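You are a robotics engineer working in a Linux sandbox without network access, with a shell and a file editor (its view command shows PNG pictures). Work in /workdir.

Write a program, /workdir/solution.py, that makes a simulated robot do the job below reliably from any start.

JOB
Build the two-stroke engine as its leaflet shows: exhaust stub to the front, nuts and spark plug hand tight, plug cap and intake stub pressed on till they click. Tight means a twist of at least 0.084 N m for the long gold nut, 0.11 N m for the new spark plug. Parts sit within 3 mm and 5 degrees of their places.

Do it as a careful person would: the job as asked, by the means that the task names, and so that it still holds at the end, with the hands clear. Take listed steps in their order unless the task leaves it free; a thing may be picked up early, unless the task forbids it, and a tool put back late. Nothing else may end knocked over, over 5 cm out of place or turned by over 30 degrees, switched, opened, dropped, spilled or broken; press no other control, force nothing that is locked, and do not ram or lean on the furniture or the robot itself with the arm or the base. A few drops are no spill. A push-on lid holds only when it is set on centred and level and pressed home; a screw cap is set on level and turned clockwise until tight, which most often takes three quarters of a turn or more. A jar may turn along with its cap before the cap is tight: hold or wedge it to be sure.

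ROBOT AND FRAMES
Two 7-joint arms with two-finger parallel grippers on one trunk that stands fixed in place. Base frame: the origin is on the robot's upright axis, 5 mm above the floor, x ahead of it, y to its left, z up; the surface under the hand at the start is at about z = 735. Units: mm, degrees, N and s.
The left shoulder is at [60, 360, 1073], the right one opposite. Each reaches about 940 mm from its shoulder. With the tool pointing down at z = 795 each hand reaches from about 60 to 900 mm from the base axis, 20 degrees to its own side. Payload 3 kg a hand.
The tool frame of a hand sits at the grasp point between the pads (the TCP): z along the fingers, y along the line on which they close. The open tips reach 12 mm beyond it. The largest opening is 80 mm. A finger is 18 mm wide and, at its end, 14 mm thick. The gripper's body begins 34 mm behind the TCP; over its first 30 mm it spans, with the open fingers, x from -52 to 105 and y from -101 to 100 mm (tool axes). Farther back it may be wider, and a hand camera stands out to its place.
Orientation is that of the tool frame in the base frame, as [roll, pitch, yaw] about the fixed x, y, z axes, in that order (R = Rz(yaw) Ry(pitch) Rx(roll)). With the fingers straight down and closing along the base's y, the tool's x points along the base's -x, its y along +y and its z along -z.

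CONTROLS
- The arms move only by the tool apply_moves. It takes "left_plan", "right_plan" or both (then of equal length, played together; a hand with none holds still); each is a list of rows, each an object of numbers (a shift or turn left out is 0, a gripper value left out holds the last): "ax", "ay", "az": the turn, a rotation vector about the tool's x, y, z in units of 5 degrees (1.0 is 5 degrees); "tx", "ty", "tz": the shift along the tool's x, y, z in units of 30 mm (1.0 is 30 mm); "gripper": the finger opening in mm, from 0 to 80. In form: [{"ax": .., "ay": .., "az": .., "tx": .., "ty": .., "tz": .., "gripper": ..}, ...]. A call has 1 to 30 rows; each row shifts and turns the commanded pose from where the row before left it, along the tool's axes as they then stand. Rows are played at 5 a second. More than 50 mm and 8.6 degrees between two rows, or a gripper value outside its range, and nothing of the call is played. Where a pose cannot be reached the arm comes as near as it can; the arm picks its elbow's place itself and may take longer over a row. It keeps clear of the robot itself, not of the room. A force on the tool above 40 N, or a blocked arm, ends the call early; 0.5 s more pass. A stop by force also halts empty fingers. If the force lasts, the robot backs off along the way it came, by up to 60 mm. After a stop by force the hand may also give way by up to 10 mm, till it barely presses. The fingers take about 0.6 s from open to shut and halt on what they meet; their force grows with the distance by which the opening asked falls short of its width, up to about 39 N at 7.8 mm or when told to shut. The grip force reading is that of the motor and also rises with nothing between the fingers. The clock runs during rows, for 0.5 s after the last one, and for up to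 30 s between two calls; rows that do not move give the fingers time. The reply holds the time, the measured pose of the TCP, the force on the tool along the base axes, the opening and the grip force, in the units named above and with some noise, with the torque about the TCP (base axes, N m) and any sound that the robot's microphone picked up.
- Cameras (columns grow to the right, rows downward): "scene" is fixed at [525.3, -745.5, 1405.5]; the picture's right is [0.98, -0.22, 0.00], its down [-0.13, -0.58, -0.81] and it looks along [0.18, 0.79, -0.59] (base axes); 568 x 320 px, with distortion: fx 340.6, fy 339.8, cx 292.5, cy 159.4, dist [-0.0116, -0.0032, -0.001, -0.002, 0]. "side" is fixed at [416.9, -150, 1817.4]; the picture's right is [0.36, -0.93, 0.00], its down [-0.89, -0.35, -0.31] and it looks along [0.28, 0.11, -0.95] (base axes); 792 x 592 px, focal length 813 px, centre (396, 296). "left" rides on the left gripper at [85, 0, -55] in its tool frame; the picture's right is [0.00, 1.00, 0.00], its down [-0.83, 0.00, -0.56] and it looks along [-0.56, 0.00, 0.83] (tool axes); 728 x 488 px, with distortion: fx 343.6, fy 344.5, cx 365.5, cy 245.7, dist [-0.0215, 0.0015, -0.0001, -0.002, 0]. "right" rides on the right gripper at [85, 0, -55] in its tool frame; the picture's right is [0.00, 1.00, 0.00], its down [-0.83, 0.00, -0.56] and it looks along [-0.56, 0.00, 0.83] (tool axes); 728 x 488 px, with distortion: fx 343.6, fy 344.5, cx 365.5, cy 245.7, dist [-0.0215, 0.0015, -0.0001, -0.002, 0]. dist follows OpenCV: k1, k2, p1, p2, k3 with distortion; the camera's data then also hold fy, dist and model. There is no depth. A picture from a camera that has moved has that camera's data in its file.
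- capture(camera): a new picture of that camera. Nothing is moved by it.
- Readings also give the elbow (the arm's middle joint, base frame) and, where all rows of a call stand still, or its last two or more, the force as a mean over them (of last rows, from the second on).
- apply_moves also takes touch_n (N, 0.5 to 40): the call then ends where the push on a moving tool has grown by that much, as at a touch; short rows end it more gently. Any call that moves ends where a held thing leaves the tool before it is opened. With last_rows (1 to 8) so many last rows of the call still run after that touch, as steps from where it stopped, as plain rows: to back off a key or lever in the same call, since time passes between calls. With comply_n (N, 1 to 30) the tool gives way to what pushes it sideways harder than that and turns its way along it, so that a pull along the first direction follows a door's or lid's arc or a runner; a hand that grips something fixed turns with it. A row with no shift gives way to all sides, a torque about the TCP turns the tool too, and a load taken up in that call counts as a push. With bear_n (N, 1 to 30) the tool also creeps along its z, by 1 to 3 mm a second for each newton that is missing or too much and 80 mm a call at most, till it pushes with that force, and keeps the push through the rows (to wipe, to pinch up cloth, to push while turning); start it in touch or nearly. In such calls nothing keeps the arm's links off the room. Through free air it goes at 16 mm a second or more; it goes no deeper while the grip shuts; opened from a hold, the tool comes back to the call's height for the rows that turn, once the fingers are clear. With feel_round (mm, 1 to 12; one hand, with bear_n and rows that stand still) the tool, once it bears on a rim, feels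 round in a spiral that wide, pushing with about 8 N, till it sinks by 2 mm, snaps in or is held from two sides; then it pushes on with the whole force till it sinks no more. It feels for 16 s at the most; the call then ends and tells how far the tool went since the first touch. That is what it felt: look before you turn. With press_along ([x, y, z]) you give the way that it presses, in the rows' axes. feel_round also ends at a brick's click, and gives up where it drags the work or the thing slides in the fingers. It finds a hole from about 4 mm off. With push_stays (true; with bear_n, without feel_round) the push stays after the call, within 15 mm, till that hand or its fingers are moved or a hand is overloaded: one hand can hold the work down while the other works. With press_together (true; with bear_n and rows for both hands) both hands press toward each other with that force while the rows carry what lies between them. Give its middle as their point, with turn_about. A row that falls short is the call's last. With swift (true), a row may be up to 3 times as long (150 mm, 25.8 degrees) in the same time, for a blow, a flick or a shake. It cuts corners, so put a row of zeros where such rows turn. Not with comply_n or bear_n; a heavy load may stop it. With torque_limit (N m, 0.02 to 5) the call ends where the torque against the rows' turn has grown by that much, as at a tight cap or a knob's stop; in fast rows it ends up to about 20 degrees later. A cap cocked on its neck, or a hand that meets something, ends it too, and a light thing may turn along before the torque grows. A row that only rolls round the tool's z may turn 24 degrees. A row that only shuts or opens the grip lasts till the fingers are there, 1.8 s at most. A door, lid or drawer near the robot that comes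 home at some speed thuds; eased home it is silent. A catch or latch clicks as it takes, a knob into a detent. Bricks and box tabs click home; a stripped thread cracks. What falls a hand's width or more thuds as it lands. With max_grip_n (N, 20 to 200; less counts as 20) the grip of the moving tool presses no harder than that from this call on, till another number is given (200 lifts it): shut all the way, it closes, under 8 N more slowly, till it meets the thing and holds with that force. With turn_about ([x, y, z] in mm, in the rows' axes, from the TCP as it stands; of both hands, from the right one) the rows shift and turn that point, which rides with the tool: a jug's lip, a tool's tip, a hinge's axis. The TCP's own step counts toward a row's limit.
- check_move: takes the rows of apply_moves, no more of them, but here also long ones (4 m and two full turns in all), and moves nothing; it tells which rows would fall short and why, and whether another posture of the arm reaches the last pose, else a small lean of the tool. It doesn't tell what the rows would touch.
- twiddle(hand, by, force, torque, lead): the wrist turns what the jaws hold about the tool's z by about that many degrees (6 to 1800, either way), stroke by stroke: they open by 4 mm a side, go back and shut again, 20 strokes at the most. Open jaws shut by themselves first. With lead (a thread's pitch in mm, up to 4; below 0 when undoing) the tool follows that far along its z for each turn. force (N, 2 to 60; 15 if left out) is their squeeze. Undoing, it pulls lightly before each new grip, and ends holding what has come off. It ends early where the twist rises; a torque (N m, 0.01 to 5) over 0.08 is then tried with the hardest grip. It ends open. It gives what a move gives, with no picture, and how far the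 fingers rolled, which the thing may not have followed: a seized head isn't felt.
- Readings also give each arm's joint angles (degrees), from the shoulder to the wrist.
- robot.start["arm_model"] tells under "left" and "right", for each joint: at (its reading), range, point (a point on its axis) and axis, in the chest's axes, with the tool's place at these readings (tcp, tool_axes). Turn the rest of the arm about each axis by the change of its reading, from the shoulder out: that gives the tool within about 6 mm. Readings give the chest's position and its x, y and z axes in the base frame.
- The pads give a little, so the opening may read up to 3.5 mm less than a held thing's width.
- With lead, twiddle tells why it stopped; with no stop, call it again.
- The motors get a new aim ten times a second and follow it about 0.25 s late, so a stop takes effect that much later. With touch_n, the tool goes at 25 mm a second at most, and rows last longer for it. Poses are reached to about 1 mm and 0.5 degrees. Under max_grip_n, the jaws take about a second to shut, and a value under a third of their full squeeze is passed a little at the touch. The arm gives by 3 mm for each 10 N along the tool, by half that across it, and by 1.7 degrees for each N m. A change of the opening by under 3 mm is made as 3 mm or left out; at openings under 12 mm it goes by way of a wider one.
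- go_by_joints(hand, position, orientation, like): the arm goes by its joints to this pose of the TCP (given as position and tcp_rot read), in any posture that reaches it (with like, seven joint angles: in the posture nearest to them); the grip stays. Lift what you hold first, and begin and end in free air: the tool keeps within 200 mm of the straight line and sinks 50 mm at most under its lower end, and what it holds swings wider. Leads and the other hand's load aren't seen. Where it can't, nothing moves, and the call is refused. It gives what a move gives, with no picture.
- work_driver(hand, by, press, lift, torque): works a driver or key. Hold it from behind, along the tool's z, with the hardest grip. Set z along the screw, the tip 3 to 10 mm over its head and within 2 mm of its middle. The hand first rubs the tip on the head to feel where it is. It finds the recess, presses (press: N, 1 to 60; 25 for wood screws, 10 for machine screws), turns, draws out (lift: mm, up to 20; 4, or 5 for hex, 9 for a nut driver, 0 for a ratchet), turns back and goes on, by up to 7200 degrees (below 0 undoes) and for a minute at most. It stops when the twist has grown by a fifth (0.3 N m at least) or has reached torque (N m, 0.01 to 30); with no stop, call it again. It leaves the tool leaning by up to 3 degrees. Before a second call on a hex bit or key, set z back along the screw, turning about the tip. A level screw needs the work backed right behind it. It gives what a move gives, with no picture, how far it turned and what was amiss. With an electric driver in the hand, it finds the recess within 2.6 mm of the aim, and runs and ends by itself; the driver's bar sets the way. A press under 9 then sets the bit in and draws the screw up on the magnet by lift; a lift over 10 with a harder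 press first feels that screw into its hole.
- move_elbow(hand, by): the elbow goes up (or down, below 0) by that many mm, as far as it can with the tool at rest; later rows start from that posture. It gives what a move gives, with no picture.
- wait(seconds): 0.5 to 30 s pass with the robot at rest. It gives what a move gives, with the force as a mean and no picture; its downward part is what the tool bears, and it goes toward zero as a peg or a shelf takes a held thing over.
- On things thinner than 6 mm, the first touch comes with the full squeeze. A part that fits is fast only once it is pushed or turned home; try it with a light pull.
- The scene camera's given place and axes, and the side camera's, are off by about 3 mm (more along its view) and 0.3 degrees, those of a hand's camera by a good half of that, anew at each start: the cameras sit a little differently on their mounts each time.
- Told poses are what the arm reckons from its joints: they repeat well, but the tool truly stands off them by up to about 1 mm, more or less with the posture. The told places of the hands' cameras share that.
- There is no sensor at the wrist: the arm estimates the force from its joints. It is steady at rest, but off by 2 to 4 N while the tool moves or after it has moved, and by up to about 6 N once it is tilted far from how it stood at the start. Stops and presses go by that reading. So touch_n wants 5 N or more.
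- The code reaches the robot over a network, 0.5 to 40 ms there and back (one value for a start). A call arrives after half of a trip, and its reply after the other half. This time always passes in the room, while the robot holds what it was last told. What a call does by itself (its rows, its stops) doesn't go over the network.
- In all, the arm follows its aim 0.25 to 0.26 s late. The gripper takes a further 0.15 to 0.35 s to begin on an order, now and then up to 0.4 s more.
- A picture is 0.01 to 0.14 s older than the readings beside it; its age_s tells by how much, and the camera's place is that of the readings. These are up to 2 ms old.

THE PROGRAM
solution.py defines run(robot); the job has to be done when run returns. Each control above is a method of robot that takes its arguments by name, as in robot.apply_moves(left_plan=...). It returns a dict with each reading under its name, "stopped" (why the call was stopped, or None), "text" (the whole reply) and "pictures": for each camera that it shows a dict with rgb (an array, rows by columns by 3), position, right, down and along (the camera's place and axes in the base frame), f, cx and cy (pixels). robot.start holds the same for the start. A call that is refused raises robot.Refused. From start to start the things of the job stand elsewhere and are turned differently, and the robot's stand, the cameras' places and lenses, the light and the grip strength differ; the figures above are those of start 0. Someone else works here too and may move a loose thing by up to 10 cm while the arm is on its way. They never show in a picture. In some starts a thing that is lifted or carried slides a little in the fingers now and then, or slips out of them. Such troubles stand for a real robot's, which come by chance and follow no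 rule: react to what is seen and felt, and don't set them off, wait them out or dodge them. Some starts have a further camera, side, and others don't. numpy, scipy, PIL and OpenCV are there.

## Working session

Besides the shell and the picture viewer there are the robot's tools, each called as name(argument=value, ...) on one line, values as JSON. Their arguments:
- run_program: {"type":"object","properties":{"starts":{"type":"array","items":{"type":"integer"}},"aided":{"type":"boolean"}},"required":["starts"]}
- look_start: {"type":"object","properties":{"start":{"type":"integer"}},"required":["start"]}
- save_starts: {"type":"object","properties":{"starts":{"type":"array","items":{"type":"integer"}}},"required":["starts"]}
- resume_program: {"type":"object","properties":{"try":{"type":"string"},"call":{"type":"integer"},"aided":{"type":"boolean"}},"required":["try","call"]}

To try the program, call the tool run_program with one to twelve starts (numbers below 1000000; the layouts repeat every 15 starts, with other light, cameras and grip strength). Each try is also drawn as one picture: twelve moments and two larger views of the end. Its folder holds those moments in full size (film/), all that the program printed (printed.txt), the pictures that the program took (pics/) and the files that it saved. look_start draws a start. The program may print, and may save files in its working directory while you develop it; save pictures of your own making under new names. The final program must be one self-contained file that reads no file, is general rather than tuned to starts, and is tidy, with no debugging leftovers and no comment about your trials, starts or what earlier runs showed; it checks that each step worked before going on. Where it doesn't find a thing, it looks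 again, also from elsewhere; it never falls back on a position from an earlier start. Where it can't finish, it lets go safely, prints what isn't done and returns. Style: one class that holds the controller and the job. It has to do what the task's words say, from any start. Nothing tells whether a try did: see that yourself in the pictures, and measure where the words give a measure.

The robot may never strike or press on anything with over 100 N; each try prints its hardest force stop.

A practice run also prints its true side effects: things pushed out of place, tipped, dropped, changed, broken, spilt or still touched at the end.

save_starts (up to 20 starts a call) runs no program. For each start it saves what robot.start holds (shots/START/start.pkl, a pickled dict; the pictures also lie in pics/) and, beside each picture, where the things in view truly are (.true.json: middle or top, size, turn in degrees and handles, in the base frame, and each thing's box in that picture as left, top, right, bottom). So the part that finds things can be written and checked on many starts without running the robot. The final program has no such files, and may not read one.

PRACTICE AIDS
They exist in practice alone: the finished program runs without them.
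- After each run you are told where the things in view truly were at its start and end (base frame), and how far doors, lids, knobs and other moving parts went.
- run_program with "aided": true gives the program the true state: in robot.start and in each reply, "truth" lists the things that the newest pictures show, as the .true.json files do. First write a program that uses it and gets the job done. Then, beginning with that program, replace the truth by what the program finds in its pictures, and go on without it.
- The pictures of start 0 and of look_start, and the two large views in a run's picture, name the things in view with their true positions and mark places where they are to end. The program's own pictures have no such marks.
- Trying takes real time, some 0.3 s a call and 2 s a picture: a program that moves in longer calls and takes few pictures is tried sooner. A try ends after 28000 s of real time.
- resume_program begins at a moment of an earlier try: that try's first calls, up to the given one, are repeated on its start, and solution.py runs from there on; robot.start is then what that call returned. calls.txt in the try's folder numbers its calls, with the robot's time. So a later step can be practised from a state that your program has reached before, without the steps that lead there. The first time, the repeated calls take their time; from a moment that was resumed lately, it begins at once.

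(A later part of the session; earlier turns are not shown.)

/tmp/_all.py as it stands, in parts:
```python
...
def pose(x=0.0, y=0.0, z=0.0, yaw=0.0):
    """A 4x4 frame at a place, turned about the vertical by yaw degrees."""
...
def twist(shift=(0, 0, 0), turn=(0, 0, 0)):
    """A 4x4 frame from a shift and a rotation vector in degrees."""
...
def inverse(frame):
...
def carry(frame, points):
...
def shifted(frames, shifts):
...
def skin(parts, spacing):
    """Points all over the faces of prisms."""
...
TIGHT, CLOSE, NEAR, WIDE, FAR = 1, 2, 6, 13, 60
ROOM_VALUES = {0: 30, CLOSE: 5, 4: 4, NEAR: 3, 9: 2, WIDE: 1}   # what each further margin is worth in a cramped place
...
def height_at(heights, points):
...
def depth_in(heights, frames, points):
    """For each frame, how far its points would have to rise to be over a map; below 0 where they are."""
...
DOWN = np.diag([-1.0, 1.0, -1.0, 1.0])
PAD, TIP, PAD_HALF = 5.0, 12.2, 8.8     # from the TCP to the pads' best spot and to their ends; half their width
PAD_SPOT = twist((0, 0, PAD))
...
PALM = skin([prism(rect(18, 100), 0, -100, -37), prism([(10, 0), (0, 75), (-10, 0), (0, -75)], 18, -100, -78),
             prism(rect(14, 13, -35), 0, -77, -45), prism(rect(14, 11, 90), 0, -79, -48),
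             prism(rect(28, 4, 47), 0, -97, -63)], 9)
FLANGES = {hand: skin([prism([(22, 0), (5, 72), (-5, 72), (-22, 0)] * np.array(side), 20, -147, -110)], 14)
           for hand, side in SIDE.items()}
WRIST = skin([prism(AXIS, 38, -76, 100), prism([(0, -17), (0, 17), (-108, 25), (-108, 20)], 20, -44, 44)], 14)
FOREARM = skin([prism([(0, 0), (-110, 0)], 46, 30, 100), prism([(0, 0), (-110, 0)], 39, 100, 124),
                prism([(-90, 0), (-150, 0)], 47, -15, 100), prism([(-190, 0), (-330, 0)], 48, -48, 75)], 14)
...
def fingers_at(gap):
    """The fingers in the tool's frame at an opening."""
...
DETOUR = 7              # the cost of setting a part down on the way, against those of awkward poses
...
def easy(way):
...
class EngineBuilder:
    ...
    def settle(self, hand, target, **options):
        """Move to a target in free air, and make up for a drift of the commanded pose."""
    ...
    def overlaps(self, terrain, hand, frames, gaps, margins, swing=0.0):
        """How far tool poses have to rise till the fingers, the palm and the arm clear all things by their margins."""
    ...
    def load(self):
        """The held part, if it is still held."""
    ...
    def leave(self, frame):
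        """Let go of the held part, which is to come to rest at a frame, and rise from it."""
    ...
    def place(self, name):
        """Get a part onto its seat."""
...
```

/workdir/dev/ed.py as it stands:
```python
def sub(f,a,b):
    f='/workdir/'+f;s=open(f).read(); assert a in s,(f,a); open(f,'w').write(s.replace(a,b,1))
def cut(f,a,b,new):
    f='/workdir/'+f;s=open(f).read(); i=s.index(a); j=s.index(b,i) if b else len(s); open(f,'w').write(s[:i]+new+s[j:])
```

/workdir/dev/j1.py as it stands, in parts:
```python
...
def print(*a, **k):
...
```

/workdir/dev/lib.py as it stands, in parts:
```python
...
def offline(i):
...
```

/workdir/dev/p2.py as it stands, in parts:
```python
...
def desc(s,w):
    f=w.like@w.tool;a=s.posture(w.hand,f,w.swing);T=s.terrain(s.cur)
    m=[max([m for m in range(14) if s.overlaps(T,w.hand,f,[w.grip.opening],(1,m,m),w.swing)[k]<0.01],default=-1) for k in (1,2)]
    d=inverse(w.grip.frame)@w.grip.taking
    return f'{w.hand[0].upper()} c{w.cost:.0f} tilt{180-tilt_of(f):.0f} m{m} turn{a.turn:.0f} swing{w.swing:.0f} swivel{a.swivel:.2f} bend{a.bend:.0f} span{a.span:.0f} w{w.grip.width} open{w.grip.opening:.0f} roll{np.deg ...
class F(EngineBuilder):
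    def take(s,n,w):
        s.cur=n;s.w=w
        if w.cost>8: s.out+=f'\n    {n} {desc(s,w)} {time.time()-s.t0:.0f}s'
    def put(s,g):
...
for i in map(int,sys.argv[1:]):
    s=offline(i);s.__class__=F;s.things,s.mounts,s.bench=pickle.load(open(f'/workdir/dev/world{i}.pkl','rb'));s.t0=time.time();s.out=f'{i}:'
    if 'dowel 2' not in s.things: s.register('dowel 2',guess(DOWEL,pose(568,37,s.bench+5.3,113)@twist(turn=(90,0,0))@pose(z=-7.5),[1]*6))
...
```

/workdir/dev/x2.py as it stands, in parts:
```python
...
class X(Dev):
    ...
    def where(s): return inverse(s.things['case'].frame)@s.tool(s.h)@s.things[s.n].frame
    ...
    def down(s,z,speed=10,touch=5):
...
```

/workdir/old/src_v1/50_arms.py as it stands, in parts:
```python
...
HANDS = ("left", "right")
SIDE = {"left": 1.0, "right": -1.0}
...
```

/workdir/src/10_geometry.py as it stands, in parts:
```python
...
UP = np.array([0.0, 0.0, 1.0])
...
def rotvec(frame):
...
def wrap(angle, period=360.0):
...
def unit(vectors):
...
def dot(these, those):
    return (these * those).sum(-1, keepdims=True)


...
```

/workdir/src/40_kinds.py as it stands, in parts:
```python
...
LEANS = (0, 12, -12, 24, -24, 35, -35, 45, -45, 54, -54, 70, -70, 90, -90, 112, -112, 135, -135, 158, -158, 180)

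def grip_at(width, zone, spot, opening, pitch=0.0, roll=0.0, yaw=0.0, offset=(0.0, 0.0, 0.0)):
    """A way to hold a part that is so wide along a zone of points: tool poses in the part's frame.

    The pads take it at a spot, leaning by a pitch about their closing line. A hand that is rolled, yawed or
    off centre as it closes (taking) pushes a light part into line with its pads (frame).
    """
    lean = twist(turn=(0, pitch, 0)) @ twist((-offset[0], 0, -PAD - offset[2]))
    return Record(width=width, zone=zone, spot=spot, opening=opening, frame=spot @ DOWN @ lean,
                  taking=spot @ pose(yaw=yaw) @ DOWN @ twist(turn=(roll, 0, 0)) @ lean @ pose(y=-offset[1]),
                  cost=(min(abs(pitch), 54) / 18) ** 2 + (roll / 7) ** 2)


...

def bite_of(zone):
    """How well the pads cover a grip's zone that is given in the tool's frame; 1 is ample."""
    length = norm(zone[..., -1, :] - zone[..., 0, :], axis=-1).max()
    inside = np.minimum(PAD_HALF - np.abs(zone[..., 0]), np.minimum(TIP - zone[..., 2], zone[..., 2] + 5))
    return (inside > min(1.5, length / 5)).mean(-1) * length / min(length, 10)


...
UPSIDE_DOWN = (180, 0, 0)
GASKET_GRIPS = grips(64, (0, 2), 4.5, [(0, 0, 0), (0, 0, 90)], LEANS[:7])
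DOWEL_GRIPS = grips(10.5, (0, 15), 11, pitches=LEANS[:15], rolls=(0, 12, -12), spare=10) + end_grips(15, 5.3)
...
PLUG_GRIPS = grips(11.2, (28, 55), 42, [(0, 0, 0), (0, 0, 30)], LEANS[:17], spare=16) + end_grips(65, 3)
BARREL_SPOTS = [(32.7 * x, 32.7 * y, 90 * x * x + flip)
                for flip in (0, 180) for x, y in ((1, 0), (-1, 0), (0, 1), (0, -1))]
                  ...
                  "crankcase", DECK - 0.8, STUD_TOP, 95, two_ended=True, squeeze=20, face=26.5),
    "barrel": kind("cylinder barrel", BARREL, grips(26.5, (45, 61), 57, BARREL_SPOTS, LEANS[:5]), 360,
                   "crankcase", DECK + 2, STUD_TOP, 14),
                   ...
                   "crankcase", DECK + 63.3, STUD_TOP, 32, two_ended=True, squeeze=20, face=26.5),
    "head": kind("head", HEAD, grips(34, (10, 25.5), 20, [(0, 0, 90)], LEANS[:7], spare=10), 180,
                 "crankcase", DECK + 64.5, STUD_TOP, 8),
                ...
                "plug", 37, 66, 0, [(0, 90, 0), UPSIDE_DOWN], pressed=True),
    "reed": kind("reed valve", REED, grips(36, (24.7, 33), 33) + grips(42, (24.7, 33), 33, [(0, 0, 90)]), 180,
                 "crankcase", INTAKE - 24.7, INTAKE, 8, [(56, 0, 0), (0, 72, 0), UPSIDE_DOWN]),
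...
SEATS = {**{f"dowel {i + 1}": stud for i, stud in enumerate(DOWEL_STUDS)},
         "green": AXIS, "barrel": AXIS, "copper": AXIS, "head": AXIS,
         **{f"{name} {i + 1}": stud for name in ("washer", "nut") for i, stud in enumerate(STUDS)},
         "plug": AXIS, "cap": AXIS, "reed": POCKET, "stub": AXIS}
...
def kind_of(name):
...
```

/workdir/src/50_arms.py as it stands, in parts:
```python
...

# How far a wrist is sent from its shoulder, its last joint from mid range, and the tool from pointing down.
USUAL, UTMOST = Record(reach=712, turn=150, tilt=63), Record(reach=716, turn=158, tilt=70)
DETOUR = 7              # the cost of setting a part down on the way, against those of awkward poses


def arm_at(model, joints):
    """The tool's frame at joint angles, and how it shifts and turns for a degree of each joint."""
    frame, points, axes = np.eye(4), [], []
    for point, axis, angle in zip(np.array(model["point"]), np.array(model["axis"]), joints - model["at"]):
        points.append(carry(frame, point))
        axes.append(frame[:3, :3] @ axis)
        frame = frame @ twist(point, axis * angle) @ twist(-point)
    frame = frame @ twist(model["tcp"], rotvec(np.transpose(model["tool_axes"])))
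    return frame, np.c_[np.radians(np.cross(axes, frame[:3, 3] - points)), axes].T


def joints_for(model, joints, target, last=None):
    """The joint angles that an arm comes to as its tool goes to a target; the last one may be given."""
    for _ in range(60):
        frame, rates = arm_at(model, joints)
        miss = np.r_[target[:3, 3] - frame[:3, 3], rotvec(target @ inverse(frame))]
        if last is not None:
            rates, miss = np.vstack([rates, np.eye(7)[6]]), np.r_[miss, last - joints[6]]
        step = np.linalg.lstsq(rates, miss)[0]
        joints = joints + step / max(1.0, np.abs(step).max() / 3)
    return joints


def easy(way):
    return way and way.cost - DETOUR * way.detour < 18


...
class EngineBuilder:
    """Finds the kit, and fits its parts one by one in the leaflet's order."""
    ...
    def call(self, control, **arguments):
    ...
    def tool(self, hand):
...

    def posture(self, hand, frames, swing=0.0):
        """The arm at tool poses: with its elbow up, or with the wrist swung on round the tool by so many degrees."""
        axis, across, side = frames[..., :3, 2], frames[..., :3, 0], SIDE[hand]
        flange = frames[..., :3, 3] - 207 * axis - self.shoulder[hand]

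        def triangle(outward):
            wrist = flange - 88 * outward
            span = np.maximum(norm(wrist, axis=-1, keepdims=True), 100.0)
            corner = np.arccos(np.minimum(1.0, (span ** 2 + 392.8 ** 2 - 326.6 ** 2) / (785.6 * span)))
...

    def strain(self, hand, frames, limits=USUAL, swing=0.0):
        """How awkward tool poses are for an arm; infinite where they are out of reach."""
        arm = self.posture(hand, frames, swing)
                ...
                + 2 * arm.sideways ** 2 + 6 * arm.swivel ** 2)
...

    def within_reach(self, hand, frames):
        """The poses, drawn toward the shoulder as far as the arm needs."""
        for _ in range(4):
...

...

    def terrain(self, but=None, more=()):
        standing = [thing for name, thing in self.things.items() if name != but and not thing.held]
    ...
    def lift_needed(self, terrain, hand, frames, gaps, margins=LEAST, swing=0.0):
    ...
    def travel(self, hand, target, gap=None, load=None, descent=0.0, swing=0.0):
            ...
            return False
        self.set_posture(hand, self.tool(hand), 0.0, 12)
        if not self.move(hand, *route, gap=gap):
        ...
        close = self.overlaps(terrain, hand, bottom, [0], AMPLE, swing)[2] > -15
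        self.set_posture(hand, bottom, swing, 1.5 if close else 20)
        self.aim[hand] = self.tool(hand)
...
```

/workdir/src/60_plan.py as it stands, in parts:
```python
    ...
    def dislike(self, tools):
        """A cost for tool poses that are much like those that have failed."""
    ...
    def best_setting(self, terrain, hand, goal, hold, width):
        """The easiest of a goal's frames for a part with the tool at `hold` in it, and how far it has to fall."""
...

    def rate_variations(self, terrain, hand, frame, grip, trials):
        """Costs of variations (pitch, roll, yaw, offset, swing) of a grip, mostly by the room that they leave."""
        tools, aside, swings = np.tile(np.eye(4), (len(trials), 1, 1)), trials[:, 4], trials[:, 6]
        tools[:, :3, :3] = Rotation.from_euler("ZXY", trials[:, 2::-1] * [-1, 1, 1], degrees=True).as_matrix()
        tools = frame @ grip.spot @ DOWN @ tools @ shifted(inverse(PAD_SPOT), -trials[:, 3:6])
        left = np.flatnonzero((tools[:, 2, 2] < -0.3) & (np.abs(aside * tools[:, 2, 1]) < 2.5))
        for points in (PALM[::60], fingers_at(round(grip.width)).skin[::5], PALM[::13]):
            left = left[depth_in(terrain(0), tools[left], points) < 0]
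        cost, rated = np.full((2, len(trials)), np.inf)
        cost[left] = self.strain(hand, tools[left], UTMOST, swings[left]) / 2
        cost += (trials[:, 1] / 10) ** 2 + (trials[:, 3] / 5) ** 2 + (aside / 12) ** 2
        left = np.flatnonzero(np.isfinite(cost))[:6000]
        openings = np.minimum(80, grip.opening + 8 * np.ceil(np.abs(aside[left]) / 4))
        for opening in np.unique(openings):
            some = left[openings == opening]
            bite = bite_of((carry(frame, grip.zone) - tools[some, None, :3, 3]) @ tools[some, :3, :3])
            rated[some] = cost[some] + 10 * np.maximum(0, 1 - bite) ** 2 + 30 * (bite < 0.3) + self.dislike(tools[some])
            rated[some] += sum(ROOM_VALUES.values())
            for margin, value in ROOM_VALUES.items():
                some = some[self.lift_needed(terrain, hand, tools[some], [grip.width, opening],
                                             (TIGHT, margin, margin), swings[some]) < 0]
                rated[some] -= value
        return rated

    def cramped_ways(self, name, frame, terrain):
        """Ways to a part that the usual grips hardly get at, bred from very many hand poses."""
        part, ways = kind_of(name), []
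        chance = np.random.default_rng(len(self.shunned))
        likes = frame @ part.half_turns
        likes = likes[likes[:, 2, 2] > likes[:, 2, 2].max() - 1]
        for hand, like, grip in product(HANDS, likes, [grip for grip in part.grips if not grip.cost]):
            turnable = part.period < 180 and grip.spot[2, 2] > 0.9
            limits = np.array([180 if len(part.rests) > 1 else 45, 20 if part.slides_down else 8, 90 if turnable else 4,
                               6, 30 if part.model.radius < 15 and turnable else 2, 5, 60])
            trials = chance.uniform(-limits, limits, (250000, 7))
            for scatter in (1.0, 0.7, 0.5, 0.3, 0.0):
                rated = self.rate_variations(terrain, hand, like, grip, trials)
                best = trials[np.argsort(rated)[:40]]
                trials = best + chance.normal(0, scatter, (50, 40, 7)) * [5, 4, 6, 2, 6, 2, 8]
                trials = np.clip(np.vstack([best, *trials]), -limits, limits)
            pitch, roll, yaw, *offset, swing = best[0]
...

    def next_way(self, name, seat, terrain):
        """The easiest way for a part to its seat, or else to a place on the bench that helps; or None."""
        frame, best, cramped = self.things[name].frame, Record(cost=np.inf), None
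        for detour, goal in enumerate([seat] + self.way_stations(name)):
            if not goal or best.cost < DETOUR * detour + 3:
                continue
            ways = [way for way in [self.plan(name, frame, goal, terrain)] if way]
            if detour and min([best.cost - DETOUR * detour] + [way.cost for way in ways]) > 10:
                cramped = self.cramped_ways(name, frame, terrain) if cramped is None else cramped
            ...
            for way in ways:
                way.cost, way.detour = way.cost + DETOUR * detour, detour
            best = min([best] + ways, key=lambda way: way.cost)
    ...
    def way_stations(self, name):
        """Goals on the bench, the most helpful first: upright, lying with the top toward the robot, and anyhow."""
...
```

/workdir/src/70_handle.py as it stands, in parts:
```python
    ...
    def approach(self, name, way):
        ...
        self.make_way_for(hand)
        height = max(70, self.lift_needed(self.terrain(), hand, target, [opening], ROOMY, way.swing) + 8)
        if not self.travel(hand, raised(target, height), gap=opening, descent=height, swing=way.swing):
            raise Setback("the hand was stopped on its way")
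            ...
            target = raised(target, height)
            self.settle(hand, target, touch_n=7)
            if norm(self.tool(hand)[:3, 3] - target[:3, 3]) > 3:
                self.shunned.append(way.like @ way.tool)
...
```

View /workdir/view/a.png

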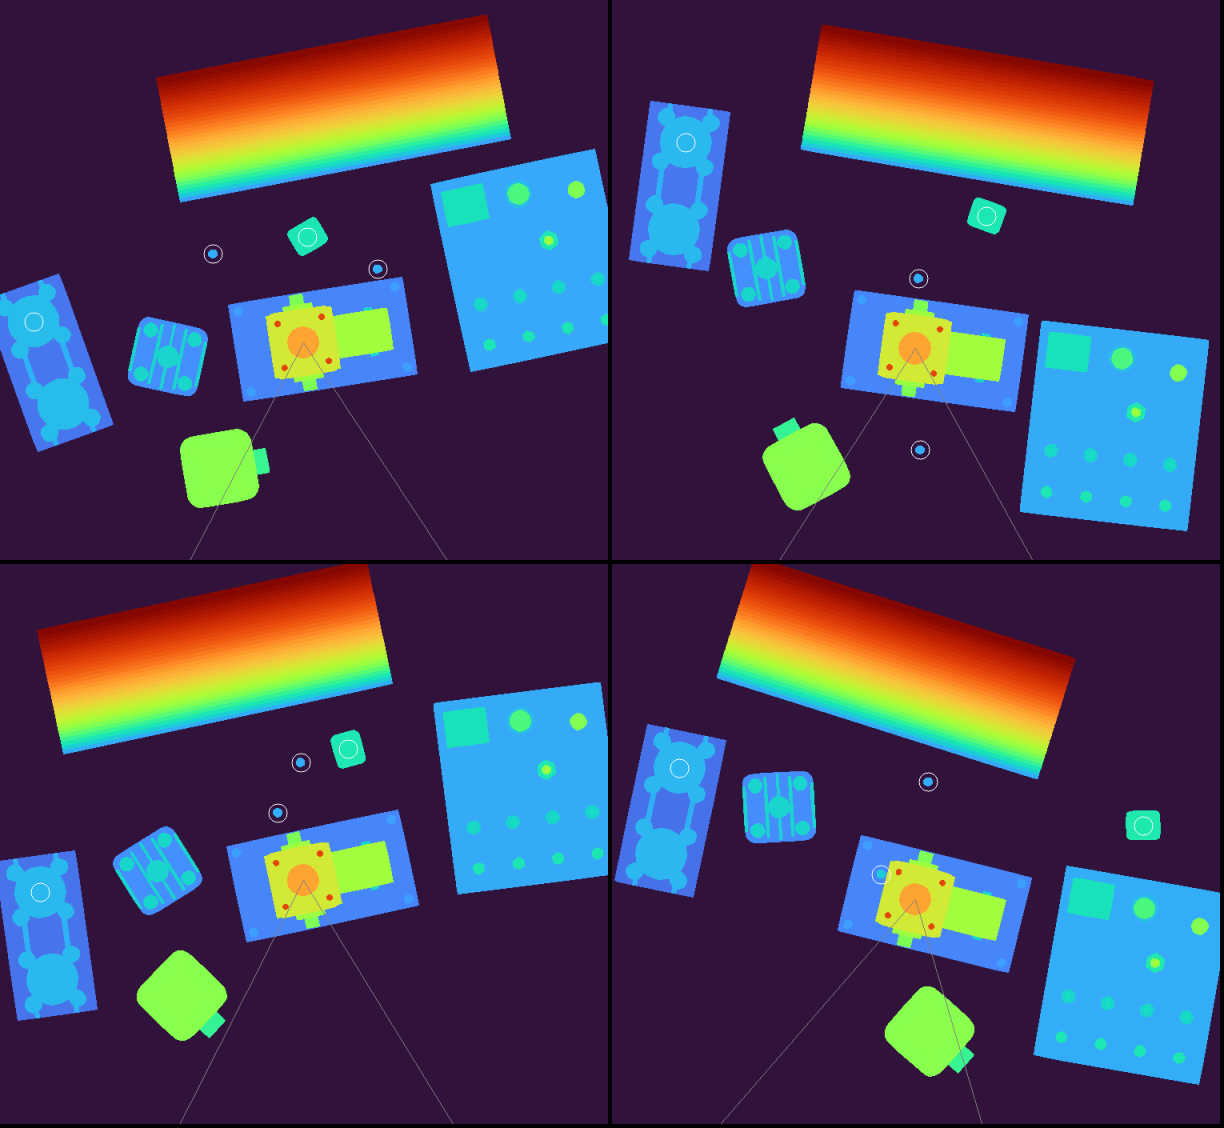

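```bash
cd /workdir; python3 - <<'E'
import sys;sys.path.insert(0,'dev')
from ed import *
cut('src/40_kinds.py','def grip_at(','def bite_of','''def grip_at(width, zone, spot, opening, play=0.0, pitch=0.0, roll=0.0, offset=(0.0, 0.0, 0.0)):
    """A way to hold a part that is so wide along a zone of points: tool poses in the part's frame.

    The pads take it at a spot, leaning by a pitch about their closing line; the spot could as well be turned by up to
    play degrees. A hand that is rolled or off centre as it closes (taking) pushes a light part into line (frame).
    """
    lean = twist(turn=(0, pitch, 0)) @ twist((-offset[0], 0, -PAD - offset[2]))
    return Record(width=width, zone=zone, spot=spot, opening=opening, play=play, frame=spot @ DOWN @ lean,
                  taking=spot @ DOWN @ twist(turn=(roll, 0, 0)) @ lean @ pose(y=-offset[1]),
                  cost=(min(abs(pitch), 54) / 18) ** 2 + (roll / 7) ** 2)


def grips(width, zone, height, spots=((0, 0, 0),), pitches=LEANS, rolls=(0,), spare=12.0, play=90.0):
    """The usual grips at a height and at spots (x, y, yaw), where a part is so wide between the heights of a zone."""
    return [grip_at(width, np.linspace((x, y, zone[0]), (x, y, zone[1]), 21), pose(x, y, height, yaw), width + spare,
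                    play, pitch, roll) for pitch in pitches for roll in rolls for x, y, yaw in spots]


def end_grips(length, radius):
    """Grips of a lying part by its two ends."""
    zone = np.linspace((-radius, 0, length / 2), (radius, 0, length / 2), 21)
    spot = pose(0, 0, length / 2, 90) @ twist(turn=(90, 0, 0))
    return [grip_at(length, zone, spot, length + 10, 4.0, pitch) for pitch in (0, 20, -20)]


''')
sub('src/40_kinds.py','[(0, 0, 0), (0, 0, 90)], LEANS[:7])','[(0, 0, 0), (0, 0, 90)], LEANS[:7], play=4)')
sub('src/40_kinds.py','BARREL_SPOTS, LEANS[:5])','BARREL_SPOTS, LEANS[:5], play=1)')
sub('src/40_kinds.py','LEANS[:7], spare=10), 180','LEANS[:7], spare=10, play=1), 180')
sub('src/40_kinds.py','grips(36, (24.7, 33), 33) + grips(42, (24.7, 33), 33, [(0, 0, 90)])','REED_GRIPS')
sub('src/40_kinds.py','BARREL_SPOTS = ','''REED_GRIPS = (grips(36, (24.7, 33), 31, play=4) + grips(42, (24.7, 33), 31, [(0, 0, 90)], play=4)
              + grips(50, (24.7, 33), 31, [(0, 0, 51.4), (0, 0, -51.4)], LEANS[:7], play=17))
BARREL_SPOTS = ''')
cut('src/50_arms.py','    def strain(','    def within_reach(','''    def effort(self, hand, frames, limits, swing=0.0):
        """How awkward tool poses are for an arm, and by how much they pass its limits."""
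        arm = self.posture(hand, frames, swing)
        cost = ((np.maximum(0.0, arm.span - 640) / 45) ** 2 + ((arm.turn - 35 * SIDE[hand]) / 110) ** 2
                + 2 * arm.sideways ** 2 + 6 * arm.swivel ** 2 + np.clip(1 - arm.bend / 20, 0, 1) ** 2 * 6)
        excess = (250 - arm.span, arm.span - limits.reach, 100 * (arm.swivel - 0.75), limits.bend - arm.bend,
                  np.abs(arm.turn) - limits.turn, np.abs(arm.turn - swing) - limits.turn,
                  100 * (frames[..., 2, 2] + np.cos(np.radians(limits.tilt))))
        return cost, np.maximum(0.0, excess).sum(0)

    def strain(self, hand, frames):
        """How awkward tool poses are for an arm; infinite where they are out of its usual reach."""
        cost, excess = self.effort(hand, frames, USUAL)
        return np.where(excess > 0, np.inf, cost)

''')
cut('src/50_arms.py','# How far a wrist','DETOUR','''# How far a wrist is sent from its shoulder, its last joint from mid range and the tool from pointing down,
# and the least bend of the wrist.
USUAL, UTMOST = Record(reach=712, turn=150, tilt=63, bend=8), Record(reach=717, turn=158, tilt=70, bend=-20)
''')
cut('src/60_plan.py','    def rate_variations(','    def next_way(','''    def rate_variations(self, terrain, hand, frame, grip, trials):
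        """Costs of variations (pitch, roll, yaw, offset, swing) of a grip, mostly by the room that they leave."""
        tools, aside, swings = np.tile(np.eye(4), (len(trials), 1, 1)), trials[:, 4], trials[:, 6]
        tools[:, :3, :3] = Rotation.from_euler("ZXY", trials[:, 2::-1] * [-1, 1, 1], degrees=True).as_matrix()
        tools = frame @ grip.spot @ DOWN @ tools @ shifted(inverse(PAD_SPOT), -trials[:, 3:6])
        cost, excess = self.effort(hand, tools, UTMOST, swings)
        bite = bite_of((carry(frame, grip.zone) - tools[:, None, :3, 3]) @ tools[:, :3, :3])
        cost = cost / 2 + ((trials[:, 1:5] / [10, np.inf, 5, 12]) ** 2).sum(1) + 10 * np.maximum(0, 1 - bite) ** 2
        excess += np.maximum(0, np.abs(aside * tools[:, 2, 1]) - 2.5) + 5 * (bite < 0.3)
        rough = np.maximum(0, depth_in(terrain(0), tools, np.vstack([PALM[::30], fingers_at(30).skin[::20]])))
        left, rated = np.argsort(cost / 4 + excess + rough / 3)[:1200], np.full(len(trials), np.inf)
        openings = np.minimum(80, grip.opening + 8 * np.ceil(np.abs(aside[left]) / 4))
        for opening in np.unique(openings):
            some = left[openings == opening]
            for margin, value in ROOM_VALUES.items():
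                lifts = self.lift_needed(terrain, hand, tools[some], [grip.width, opening],
                                         (TIGHT, margin, margin), swings[some])
                if margin == 0:
                    faults = excess[some] + np.maximum(0, lifts) / 3
                    rated[some] = sum(ROOM_VALUES.values()) + np.where(faults > 0, faults + cost[some] / 4, cost[some])
                some = some[(lifts <= 0) & (excess[some] == 0)]
                rated[some] -= value
        return rated + self.dislike(tools)

    def cramped_ways(self, name, frame, terrain):
        """Ways to a part that the usual grips hardly get at, bred from very many hand poses."""
        part, ways = kind_of(name), []
        chance = np.random.default_rng(len(self.shunned))
        likes = frame @ part.half_turns
        likes = likes[likes[:, 2, 2] > likes[:, 2, 2].max() - 1]
        for hand, like, grip in product(HANDS, likes, [grip for grip in part.grips if not grip.cost]):
            limits = np.array([180 if len(part.rests) > 1 else 45, 25 if part.model.radius < 35 else 8, grip.play,
                               6, 33 if part.model.radius < 15 and grip.play > 45 else 2, 5, 90])
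            best = chance.uniform(-limits, limits, (60000, 7))
            best = best[np.argsort(self.rate_variations(terrain, hand, like, grip, best))]
            for parents, scatter in zip((60, 60, 40, 30, 20, 12, 8, 5, 3), np.geomspace(1.5, 0.2, 9)):
                steps = chance.normal(0, scatter, (720 // parents, parents, 7)) * [5, 4, 6, 2, 6, 2, 8]
                trials = np.clip(best[:parents] + np.vstack([0 * steps[:1], steps]), -limits, limits)
                rated = self.rate_variations(terrain, hand, like, grip, trials.reshape(-1, 7)).reshape(-1, parents)
                best = trials[rated.argmin(0), np.arange(parents)][np.argsort(rated.min(0))]
                if rated.min() > sum(ROOM_VALUES.values()) + 15 * scatter:
                    break
            pitch, roll, yaw, *offset, swing = best[0]
            opening = min(80, grip.opening + 2 * abs(offset[1]))
            grip = grip_at(grip.width, grip.zone, grip.spot @ pose(yaw=yaw), opening, 0.0, pitch, roll, offset)
            ways.append(Record(cost=rated.min() + 5, hand=hand, grip=grip, like=like, cramped=True, low=False,
                               swing=swing, tool=grip.taking))
        return [way for way in ways if way.cost < sum(ROOM_VALUES.values())]

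''')
E
cat > dev/p3.py <<'E'
src=open('/workdir/dev/p2.py').read();exec(src[:src.index('class F')])
import inspect
for a in sys.argv[1:]:
    i,n=a.split(':');i=int(i);n=n.replace('_',' ')
    s=offline(i);s.things,s.mounts,s.bench=pickle.load(open(f'/workdir/dev/world{i}.pkl','rb'));s.cur=n
    for o in SEATS:
        if o!=n: s.things.pop(o,None)
    t=time.time();code=inspect.getsource(EngineBuilder.cramped_ways).replace('if way.cost < sum(ROOM_VALUES.values())','');import textwrap;exec(textwrap.dedent(code))
    W=sorted(cramped_ways(s,n,s.things[n].frame,s.terrain(n)),key=lambda w:w.cost);print(a,'%.0fs'%(time.time()-t))
    for w in W[:3]: print('   ',desc(s,w))
E
export OMP_NUM_THREADS=1; (python3 dev/p3.py 0:reed 3:copper 3:dowel_1 2:dowel_1 > /tmp/o1 2>&1 &  python3 dev/p3.py 10:dowel_2 11:dowel_1 11:dowel_2 10:reed > /tmp/o2 2>&1; wait; cat /tmp/o1 /tmp/o2)
```

```text
0:reed 14s
    L c9 tilt35 m[13, 13] turn99 swing-0 swivel0.09 bend65 span717 w50 open66 roll-14 bite1.0
    L c13 tilt30 m[9, 11] turn80 swing2 swivel0.25 bend62 span717 w42 open58 roll-22 bite1.0
    R c16 tilt39 m[6, 13] turn1 swing-2 swivel0.24 bend50 span717 w50 open63 roll23 bite1.0
3:copper 6s
    L c6 tilt27 m[13, 13] turn48 swing1 swivel0.03 bend28 span707 w64 open77 roll-0 bite1.0
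    L c7 tilt33 m[13, 13] turn-121 swing6 swivel0.09 bend19 span699 w64 open76 roll-1 bite1.0
    L c89 tilt9 m[13, 13] turn-50 swing-2 swivel0.22 bend62 span755 w64 open80 roll8 bite1.0
3:dowel_1 5s
    R c11 tilt30 m[10, 10] turn92 swing-2 swivel0.15 bend74 span714 w10.5 open26 roll-11 bite0.6
    R c18 tilt29 m[4, 4] turn-104 swing-3 swivel0.29 bend71 span717 w10.5 open51 roll6 bite0.5
    L c21 tilt33 m[2, 3] turn-80 swing0 swivel0.08 bend67 span716 w10.5 open28 roll11 bite0.5
2:dowel_1 5s
    L c9 tilt35 m[9, 13] turn100 swing2 swivel0.22 bend76 span717 w10.5 open25 roll-6 bite0.7
    L c12 tilt28 m[9, 10] turn-78 swing6 swivel0.39 bend77 span716 w10.5 open49 roll2 bite0.7
    R c65 tilt18 m[-1, -1] turn-53 swing-13 swivel0.70 bend51 span717 w10.5 open32 roll11 bite0.6
10:dowel_2 4s
    L c55 tilt46 m[-1, -1] turn105 swing5 swivel0.47 bend44 span717 w10.5 open29 roll-22 bite0.6
    L c57 tilt43 m[-1, -1] turn-86 swing-2 swivel0.37 bend49 span716 w10.5 open27 roll24 bite0.6
    R c78 tilt45 m[-1, -1] turn0 swing-5 swivel0.58 bend39 span732 w10.5 open27 roll19 bite1.4
11:dowel_1 5s
    L c13 tilt57 m[6, 13] turn116 swing5 swivel0.49 bend53 span705 w10.5 open23 roll-0 bite0.6
    R c16 tilt25 m[9, 13] turn1 swing1 swivel0.07 bend75 span697 w10.5 open80 roll1 bite0.6
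    L c52 tilt36 m[-1, 13] turn-53 swing-0 swivel0.11 bend55 span707 w10.5 open25 roll0 bite0.6
11:dowel_2 4s
    R c14 tilt16 m[7, 6] turn-95 swing-9 swivel0.45 bend66 span709 w10.5 open39 roll7 bite0.6
    R c53 tilt28 m[0, 0] turn73 swing17 swivel0.75 bend62 span705 w10.5 open26 roll13 bite0.5
    R c84 tilt73 m[-1, -1] turn120 swing3 swivel0.50 bend63 span703 w15 open26 roll52 bite1.1
10:reed 11s
    R c8 tilt39 m[9, 9] turn15 swing1 swivel0.12 bend36 span717 w50 open65 roll4 bite1.0
    R c8 tilt43 m[9, 11] turn-156 swing0 swivel0.16 bend30 span713 w50 open66 roll-2 bite1.0
    R c10 tilt33 m[13, 9] turn102 swing-23 swivel0.66 bend29 span710 w36 open52 roll-10 bite1.0
```

```bash
cd /workdir; cat > /tmp/p4.py <<'E'
src=open('/workdir/dev/p2.py').read();exec(src[:src.index('class F')])
import inspect,textwrap
i,n=10,'dowel 2'
s=offline(i);s.things,s.mounts,s.bench=pickle.load(open(f'/workdir/dev/world{i}.pkl','rb'));s.cur=n
for o in SEATS:
    if o!=n: s.things.pop(o,None)
for reach,roll,ox in ((717,25,6),(718.5,25,6),(718.5,40,7.5)):
    UTMOST.reach=reach
    code=inspect.getsource(EngineBuilder.cramped_ways).replace('if way.cost < sum(ROOM_VALUES.values())','').replace('25 if',f'{roll} if').replace(' 6, 33',f' {ox}, 33');exec(textwrap.dedent(code))
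    W=sorted(cramped_ways(s,n,s.things[n].frame,s.terrain(n)),key=lambda w:w.cost)
    for w in W[:2]:
        f=w.like@w.tool;a=s.posture(w.hand,f,w.swing);T=s.terrain(n);print(reach,roll,desc(s,w),s.overlaps(T,w.hand,f,[w.grip.opening],(1,0,0),w.swing))
        for nm,F,P in (('flange',f,FLANGES[w.hand]),('wrist',a.wrist,WRIST),('fore',a.forearm,FOREARM)):
            Q=carry(F,P);d=height_at(T(11),Q)-Q[:,2]+7;k=d.argmax()
            if d[k]>-5: print('     ',nm,d[k].round(1),P[k].round(),carry(inverse(s.things['crankcase'].frame),Q[k]).round())
E
OMP_NUM_THREADS=1 python3 /tmp/p4.py
```

```text
717 25 L c55 tilt46 m[-1, -1] turn105 swing5 swivel0.47 bend44 span717 w10.5 open29 roll-22 bite0.6 [2.81 7.41 7.02]
      fore 15.5 [ 21. -41.  77.] [-41.  37. 187.]
717 25 L c57 tilt43 m[-1, -1] turn-86 swing-2 swivel0.37 bend49 span716 w10.5 open27 roll24 bite0.6 [ 7.87 13.    6.52]
      fore 14.5 [  7. -45.  65.] [-41.  29. 188.]
718.5 25 L c53 tilt36 m[2, -1] turn-115 swing39 swivel0.70 bend22 span700 w10.5 open74 roll4 bite0.7 [  2.21 -18.45   1.7 ]
      flange 75.3 [  -9.   92. -135.] [ 22.  42. 127.]
      fore 92.8 [ 37.  13. 124.] [-32. -41. 110.]
718.5 25 L c54 tilt33 m[-1, 0] turn66 swing32 swivel0.72 bend27 span701 w10.5 open80 roll-0 bite0.7 [-4.11  4.01 -4.47]
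      fore 86.6 [ 37.  13. 124.] [-33. -40. 116.]
718.5 40 L c55 tilt42 m[-1, -1] turn100 swing-1 swivel0.34 bend52 span718 w10.5 open24 roll-22 bite0.7 [5.1  7.64 8.05]
      fore 15.9 [  7. -45.  65.] [-41.  31. 187.]
718.5 40 L c59 tilt40 m[-1, -1] turn-70 swing7 swivel0.59 bend49 span718 w10.5 open32 roll21 bite0.5 [ 9.8 17.4 17.9]
      fore 17.9 [ 21. -41.  88.] [-36.  28. 185.]
```

```bash
cd /workdir; python3 - <<'E'
import sys,glob;sys.path.insert(0,'dev')
from ed import *
cut('src/50_arms.py','def arm_at(','def easy','''def arm_at(model, joints):
    """At joint angles: the tool's frame, two points on the forearm's axis, and how they all move for each degree."""
    frame, points, axes = np.eye(4), [], []
    for point, axis, angle in zip(np.array(model["point"]), np.array(model["axis"]), joints - model["at"]):
        points.append(carry(frame, point))
        axes.append(frame[:3, :3] @ axis)
        frame = frame @ twist(point, axis * angle) @ twist(-point)
    frame = frame @ twist(model["tcp"], rotvec(np.transpose(model["tool_axes"])))
    forearm = np.array([points[5], points[5] + 100 * axes[4] * np.sign(axes[4] @ (points[3] - points[5]))])
    tip, wrist, back = (np.radians(np.cross(axes, place - points)).T for place in (frame[:3, 3], *forearm))
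    return frame, forearm, np.vstack([tip, np.transpose(axes), np.vstack([wrist, back]) * (np.arange(7) < 5)])


def joints_for(model, joints, target, forearm=None):
    """The joint angles that an arm comes to as its tool goes to a target, and if given its forearm near to a place."""
    weights = np.repeat([1.0, 0.0 if forearm is None else 0.03], 6)
    for _ in range(70):
        frame, now, rates = arm_at(model, joints)
        miss = np.r_[target[:3, 3] - frame[:3, 3], rotvec(target @ inverse(frame)),
                     np.zeros(6) if forearm is None else np.ravel(forearm - now)]
        step = np.linalg.pinv(rates * weights[:, None]) @ (miss * weights)
        joints = joints + step / max(1.0, np.abs(step).max() / 3)
    return joints


''')
cut('src/50_arms.py','    def posture(','    def terrain(','''    def posture(self, hand, frames, swivel=0.0):
        """The arm at tool poses, with its elbow up or swivelled aside by so many degrees."""
        axis, across, side = frames[..., :3, 2], frames[..., :3, 0], SIDE[hand]
        flange = frames[..., :3, 3] - 207 * axis - self.shoulder[hand]
        outward, angle = unit(flange * [1, 1, 0]), np.radians(swivel)[..., None]
        for inertia in (0, 0.6, 0.6, 0.6):
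            wrist = flange - 88 * outward
            span, line = np.maximum(norm(wrist, axis=-1, keepdims=True), 100.0), unit(wrist)
            corner = np.arccos(np.minimum(1.0, (span ** 2 + 392.8 ** 2 - 326.6 ** 2) / (785.6 * span))) + 0.212
            aside = unit(np.cross(UP, line))
            aside = aside * np.cos(angle) + np.cross(line, aside) * np.sin(angle)
            along = line * np.cos(corner) + np.cross(aside, line) * np.sin(corner)
            outward = unit(unit(np.cross(axis, np.cross(along, axis))) + inertia * outward)
        wrist, hinge = flange - 88 * outward, np.cross(outward, axis)

        def frame_of(*columns):
            frame = np.array(frames)
            frame[..., :3, :] = np.stack(columns, -1)
            return shifted(frame, self.shoulder[hand])

        turn = np.degrees(np.arctan2(dot(np.cross(outward, across), axis), -dot(outward, across)))
        return Record(wrist=frame_of(outward, -side * hinge, axis, flange),
                      forearm=frame_of(along, np.cross(along, hinge), -side * hinge, wrist),
                      span=norm(wrist, axis=-1), turn=wrap(turn + 45 * side), sideways=dot(axis, aside),
                      bend=angle_between(along, axis), roll=angle_between(hinge, aside), tilt=angle_between(axis, -UP))

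    def effort(self, hand, arm, limits):
        """How awkward postures are for an arm, and by how much they pass its limits."""
        cost = ((np.maximum(0.0, arm.span - 640) / 45) ** 2 + ((arm.turn - 35 * SIDE[hand]) / 110) ** 2
                + 2 * arm.sideways ** 2 + (np.maximum(0.0, 22 - arm.bend) / 7) ** 2)
        excess = (250 - arm.span, arm.span - limits.reach, np.abs(arm.turn) - limits.turn, arm.tilt - limits.tilt,
                  8 - arm.bend, arm.roll - 115)
        return cost, np.maximum(0.0, excess).sum(0)

    def strain(self, hand, frames):
        """How awkward tool poses are for an arm; infinite where they are out of its usual reach."""
        cost, excess = self.effort(hand, self.posture(hand, frames), USUAL)
        return np.where(excess > 0, np.inf, cost)

    def within_reach(self, hand, frames):
        """The poses, drawn toward the shoulder as far as the arm needs."""
        for _ in range(4):
            wrist = self.posture(hand, frames).forearm[..., :3, 3] - self.shoulder[hand]
            excess = np.maximum(0.0, norm(wrist, axis=-1, keepdims=True) - UTMOST.reach)
            frames = shifted(frames, -unit(wrist * [1, 1, 0]) * excess)
        return frames

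    def set_posture(self, hand, target, swivel, tolerance):
        """With the tool at rest, give the arm the posture from which its forearm comes to a target as planned."""
        model, reading = self.models[hand], self.reading
        joints = np.array(reading[hand + "_joint angles"], float)
        here = arm_at(model, joints)[0]
        to_model = here @ inverse(self.tool(hand))
        joints = joints_for(model, joints, to_model @ target)
        planned = carry(to_model @ self.posture(hand, target, swivel).forearm, [(0, 0, 0), (-100, 0, 0)])
        if norm(arm_at(model, joints)[1] - planned, axis=1).max() > tolerance:
            joints = joints_for(model, joints_for(model, joints, to_model @ target, planned), here)
            with suppress(self.robot.Refused):
                self.call("go_by_joints", hand=hand, position=reading[hand + "_position"],
                          orientation=reading[hand + "_tcp_rot"], like=joints.tolist())
            self.aim[hand] = self.tool(hand)

''')
cut('src/50_arms.py','# How far a wrist','DETOUR','''# How far a wrist is sent from its shoulder, its last joint from mid range, and the tool from pointing down.
USUAL, UTMOST = Record(reach=714, turn=150, tilt=63), Record(reach=717, turn=158, tilt=70)
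''')
sub('src/10_geometry.py','''    return (these * those).sum(-1, keepdims=True)
''','''    return (these * those).sum(-1)


def angle_between(these, those):
    return np.degrees(np.arccos(np.clip(dot(these, those), -1, 1)))
''')
sub('src/50_arms.py','self.tool(hand), 0.0, 12)','self.tool(hand), 0.0, 30)');sub('src/50_arms.py','1.5 if close else 20','3 if close else 40')
sub('src/60_plan.py','''        cost, excess = self.effort(hand, tools, UTMOST, swings)
''','''        arm, arriving = self.posture(hand, tools, swings), self.posture(hand, tools)
        cost, excess = self.effort(hand, arm, UTMOST)
        excess += np.maximum(0, np.abs(arm.turn + wrap(arriving.turn - arm.turn)) - UTMOST.turn)
''')
sub('src/60_plan.py','((trials[:, 1:5] / [10, np.inf, 5, 12]) ** 2).sum(1) + 10','norm(trials[:, [1, 3, 4, 6]] / [10, 5, 12, 35], axis=1) ** 2 + 10')
sub('src/60_plan.py','5, 90])','5, 65])')
for f in ('src/50_arms.py','src/60_plan.py','dev/j1.py','dev/p2.py','/tmp/p4.py'):
    s=open(f).read();open(f,'w').write(s.replace(' swivel{a.swivel:.2f}',' q5={a.roll:.0f}').replace('swing','swivel'))
s=open('src/70_handle.py').read();open('src/70_handle.py','w').write(s.replace('way.swing','way.swivel').replace('swing=way','swivel=way'))
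E
export OMP_NUM_THREADS=1; (python3 dev/p3.py 0:reed 11:dowel_1 11:dowel_2 > /tmp/o1 2>&1 &  python3 /tmp/p4.py > /tmp/o2 2>&1; wait; cat /tmp/o1 /tmp/o2)
```

```text
0:reed 17s
    L c9 tilt32 m[13, 13] turn102 swivel-12 q5=23 bend62 span716 w50 open66 roll-13 bite1.0
    L c13 tilt30 m[9, 10] turn79 swivel-10 q5=23 bend63 span717 w42 open58 roll-22 bite1.0
    R c16 tilt37 m[6, 10] turn-2 swivel17 q5=23 bend48 span716 w50 open66 roll21 bite0.9
11:dowel_1 7s
    L c12 tilt57 m[7, 13] turn110 swivel4 q5=72 bend63 span708 w10.5 open24 roll0 bite0.6
    R c15 tilt24 m[6, 13] turn-2 swivel10 q5=28 bend77 span694 w10.5 open67 roll3 bite0.6
    L c52 tilt36 m[-1, 13] turn-45 swivel-23 q5=17 bend50 span705 w10.5 open23 roll-1 bite0.5
11:dowel_2 5s
    R c13 tilt17 m[6, 6] turn-87 swivel6 q5=11 bend71 span715 w10.5 open43 roll6 bite0.6
    R c27 tilt31 m[0, 0] turn69 swivel-53 q5=25 bend59 span700 w10.5 open27 roll10 bite0.5
    R c78 tilt71 m[-1, -1] turn-6 swivel7 q5=110 bend46 span644 w15 open29 roll52 bite0.7
717 25 L c34 tilt33 m[0, 0] turn65 swivel-61 q5=83 bend35 span703 w10.5 open80 roll3 bite0.6 [-4.38 -0.71 -4.49]
      wrist 2.5 [10. 37. -8.] [-36.  41. 200.]
      fore 94.2 [ 39.   0. 124.] [-37. -41. 108.]
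717 25 L c57 tilt43 m[-1, -1] turn-87 swivel19 q5=72 bend52 span716 w10.5 open24 roll24 bite0.6 [ 6.97 12.6  13.36]
      fore 21.3 [  7. -45.  53.] [-42.  32. 181.]
718.5 25 L c34 tilt33 m[0, 0] turn65 swivel-61 q5=83 bend35 span703 w10.5 open80 roll3 bite0.6 [-4.38 -0.71 -4.49]
      wrist 2.5 [10. 37. -8.] [-36.  41. 200.]
      fore 94.2 [ 39.   0. 124.] [-37. -41. 108.]
718.5 25 L c57 tilt40 m[-1, -1] turn-63 swivel-46 q5=7 bend48 span718 w10.5 open32 roll19 bite0.6 [ 7.92 12.75 13.32]
      fore 20.6 [ 21. -41.  88.] [-40.  24. 182.]
718.5 40 L c33 tilt31 m[2, 0] turn-115 swivel-55 q5=74 bend33 span701 w10.5 open80 roll0 bite0.8 [ -0.08 -23.36  -6.51]
      flange 65.5 [  -9.   92. -147.] [ 19.  37. 137.]
      fore 79.7 [ 37.  13. 124.] [-34. -39. 123.]
718.5 40 L c33 tilt33 m[0, 0] turn65 swivel-61 q5=84 bend34 span703 w10.5 open80 roll3 bite0.6 [-4.05 -0.15 -3.54]
      fore 95.2 [ 39.   0. 124.] [-38. -40. 107.]
```

```bash
cd /workdir; python3 - <<'E'
import sys,glob;sys.path.insert(0,'dev')
from ed import *
sub('src/60_plan.py','''        for detour, goal in enumerate([seat] + self.way_stations(name)):
''','''        unavoidable = seat and min(grip.cost + self.best_setting(terrain, hand, seat, grip.frame, grip.width).cost
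                                   for grip in kind_of(name).grips if grip.cost < 4 for hand in HANDS)
        for detour, goal in enumerate([seat] + self.way_stations(name)):
''')
sub('src/60_plan.py','way.cost, way.detour = way.cost + DETOUR * detour, detour','way.cost, way.detour = way.cost + (DETOUR * detour or -min(unavoidable, 20)), detour')
sub('src/60_plan.py','for way in ways]) > 10:','for way in ways]) > 8:')
sub('src/70_handle.py','            self.settle(hand, target, touch_n=7)\n','            self.settle(hand, target, speed=25 if easy(way) else 8, touch_n=7)\n')
sub('dev/p2.py','if w.cost>8:','if w.cost>6:')
E
export OMP_NUM_THREADS=1; (python3 dev/p2.py 0 3 1 2 5 6 8 > /tmp/o1 2>&1 &  python3 dev/p2.py 10 11 14 7 9 12 4 13 > /tmp/o2 2>&1; wait; cat /tmp/o1 /tmp/o2)
```

```text
0:
    reed L c16 tilt32 m[13, 13] turn102 swivel-12 q5=23 bend62 span716 w50 open66 roll-13 bite1.0 19s reed->bench tilt 0
    dowel 1 L c6 tilt35 m[10, 13] turn124 swivel0 q5=64 bend27 span630 w10.5 open20 roll-0 bite1.0 19s
    dowel 2 R c15 tilt11 m[13, 13] turn-64 swivel12 q5=4 bend69 span713 w10.5 open33 roll6 bite0.8 28s dowel 2->bench tilt 0
    reed L c7 tilt0 m[13, 13] turn25 swivel0 q5=0 bend25 span488 w42 open54 roll0 bite0.9 33s reed->bench tilt 0 | 34s
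3:
    reed R c12 tilt25 m[13, 13] turn-45 swivel15 q5=22 bend21 span658 w50 open65 roll-1 bite1.0 26s reed->bench tilt 0
    dowel 1 R c19 tilt32 m[9, 13] turn92 swivel4 q5=28 bend75 span716 w10.5 open33 roll-11 bite0.6 34s dowel 1->bench tilt 0
    copper L c12 tilt35 m[13, 13] turn-138 swivel0 q5=2 bend15 span698 w64 open76 roll0 bite1.0 36s | 40s
1:
    dowel 2 R c24 tilt36 m[6, 13] turn138 swivel6 q5=6 bend21 span717 w10.5 open74 roll2 bite0.6 7s dowel 2->bench tilt 0 | 12s
2:
    dowel 1 L c17 tilt32 m[9, 10] turn101 swivel-15 q5=17 bend72 span715 w10.5 open24 roll-6 bite0.6 8s dowel 1->bench tilt 0 | 14s
5:
    dowel 1 L c15 tilt17 m[3, 6] turn77 swivel0 q5=19 bend64 span710 w10.5 open20 roll-12 bite0.6 2s
    dowel 2 L c10 tilt12 m[2, 8] turn69 swivel0 q5=6 bend75 span714 w10.5 open20 roll0 bite1.0 2s
    reed R c8 tilt0 m[13, 13] turn-52 swivel0 q5=0 bend36 span571 w42 open54 roll0 bite0.9 7s reed->bench tilt 0
    reed R c6 tilt45 m[13, 13] turn6 swivel0 q5=57 bend58 span625 w36 open48 roll0 bite1.0 8s | 9s
6: | 7s
8: | 6s
10:
    reed R c15 tilt39 m[9, 10] turn14 swivel12 q5=26 bend35 span716 w50 open63 roll3 bite1.0 16s reed->bench tilt 0
    dowel 1 L c13 tilt45 m[11, 13] turn111 swivel0 q5=48 bend71 span714 w10.5 open20 roll-0 bite1.1 17s
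    dowel 2 L c41 tilt33 m[0, 0] turn65 swivel-61 q5=83 bend35 span703 w10.5 open80 roll3 bite0.6 29s dowel 2->bench tilt 0 | 35s
11:
    dowel 1 R c22 tilt24 m[6, 13] turn-2 swivel10 q5=28 bend77 span694 w10.5 open67 roll3 bite0.6 8s dowel 1->bench tilt 0
    dowel 2 R c20 tilt17 m[6, 6] turn-87 swivel6 q5=11 bend71 span715 w10.5 open43 roll6 bite0.6 15s dowel 2->bench tilt 0 | 21s
14:
    [dowel 2 no hand can get at it] | 43s
7:
    reed L c11 tilt24 m[13, 13] turn63 swivel0 q5=9 bend81 span698 w36 open48 roll-0 bite1.0 7s reed->bench tilt 0 | 8s
9:
    reed R c8 tilt0 m[10, 13] turn-57 swivel0 q5=0 bend28 span500 w50 open62 roll-0 bite0.9 6s reed->bench tilt 0 | 8s
12:
    reed L c11 tilt24 m[13, 13] turn67 swivel0 q5=10 bend81 span697 w36 open48 roll0 bite1.0 1s reed->bench tilt 0 | 7s
4: | 6s
13: | 7s
```

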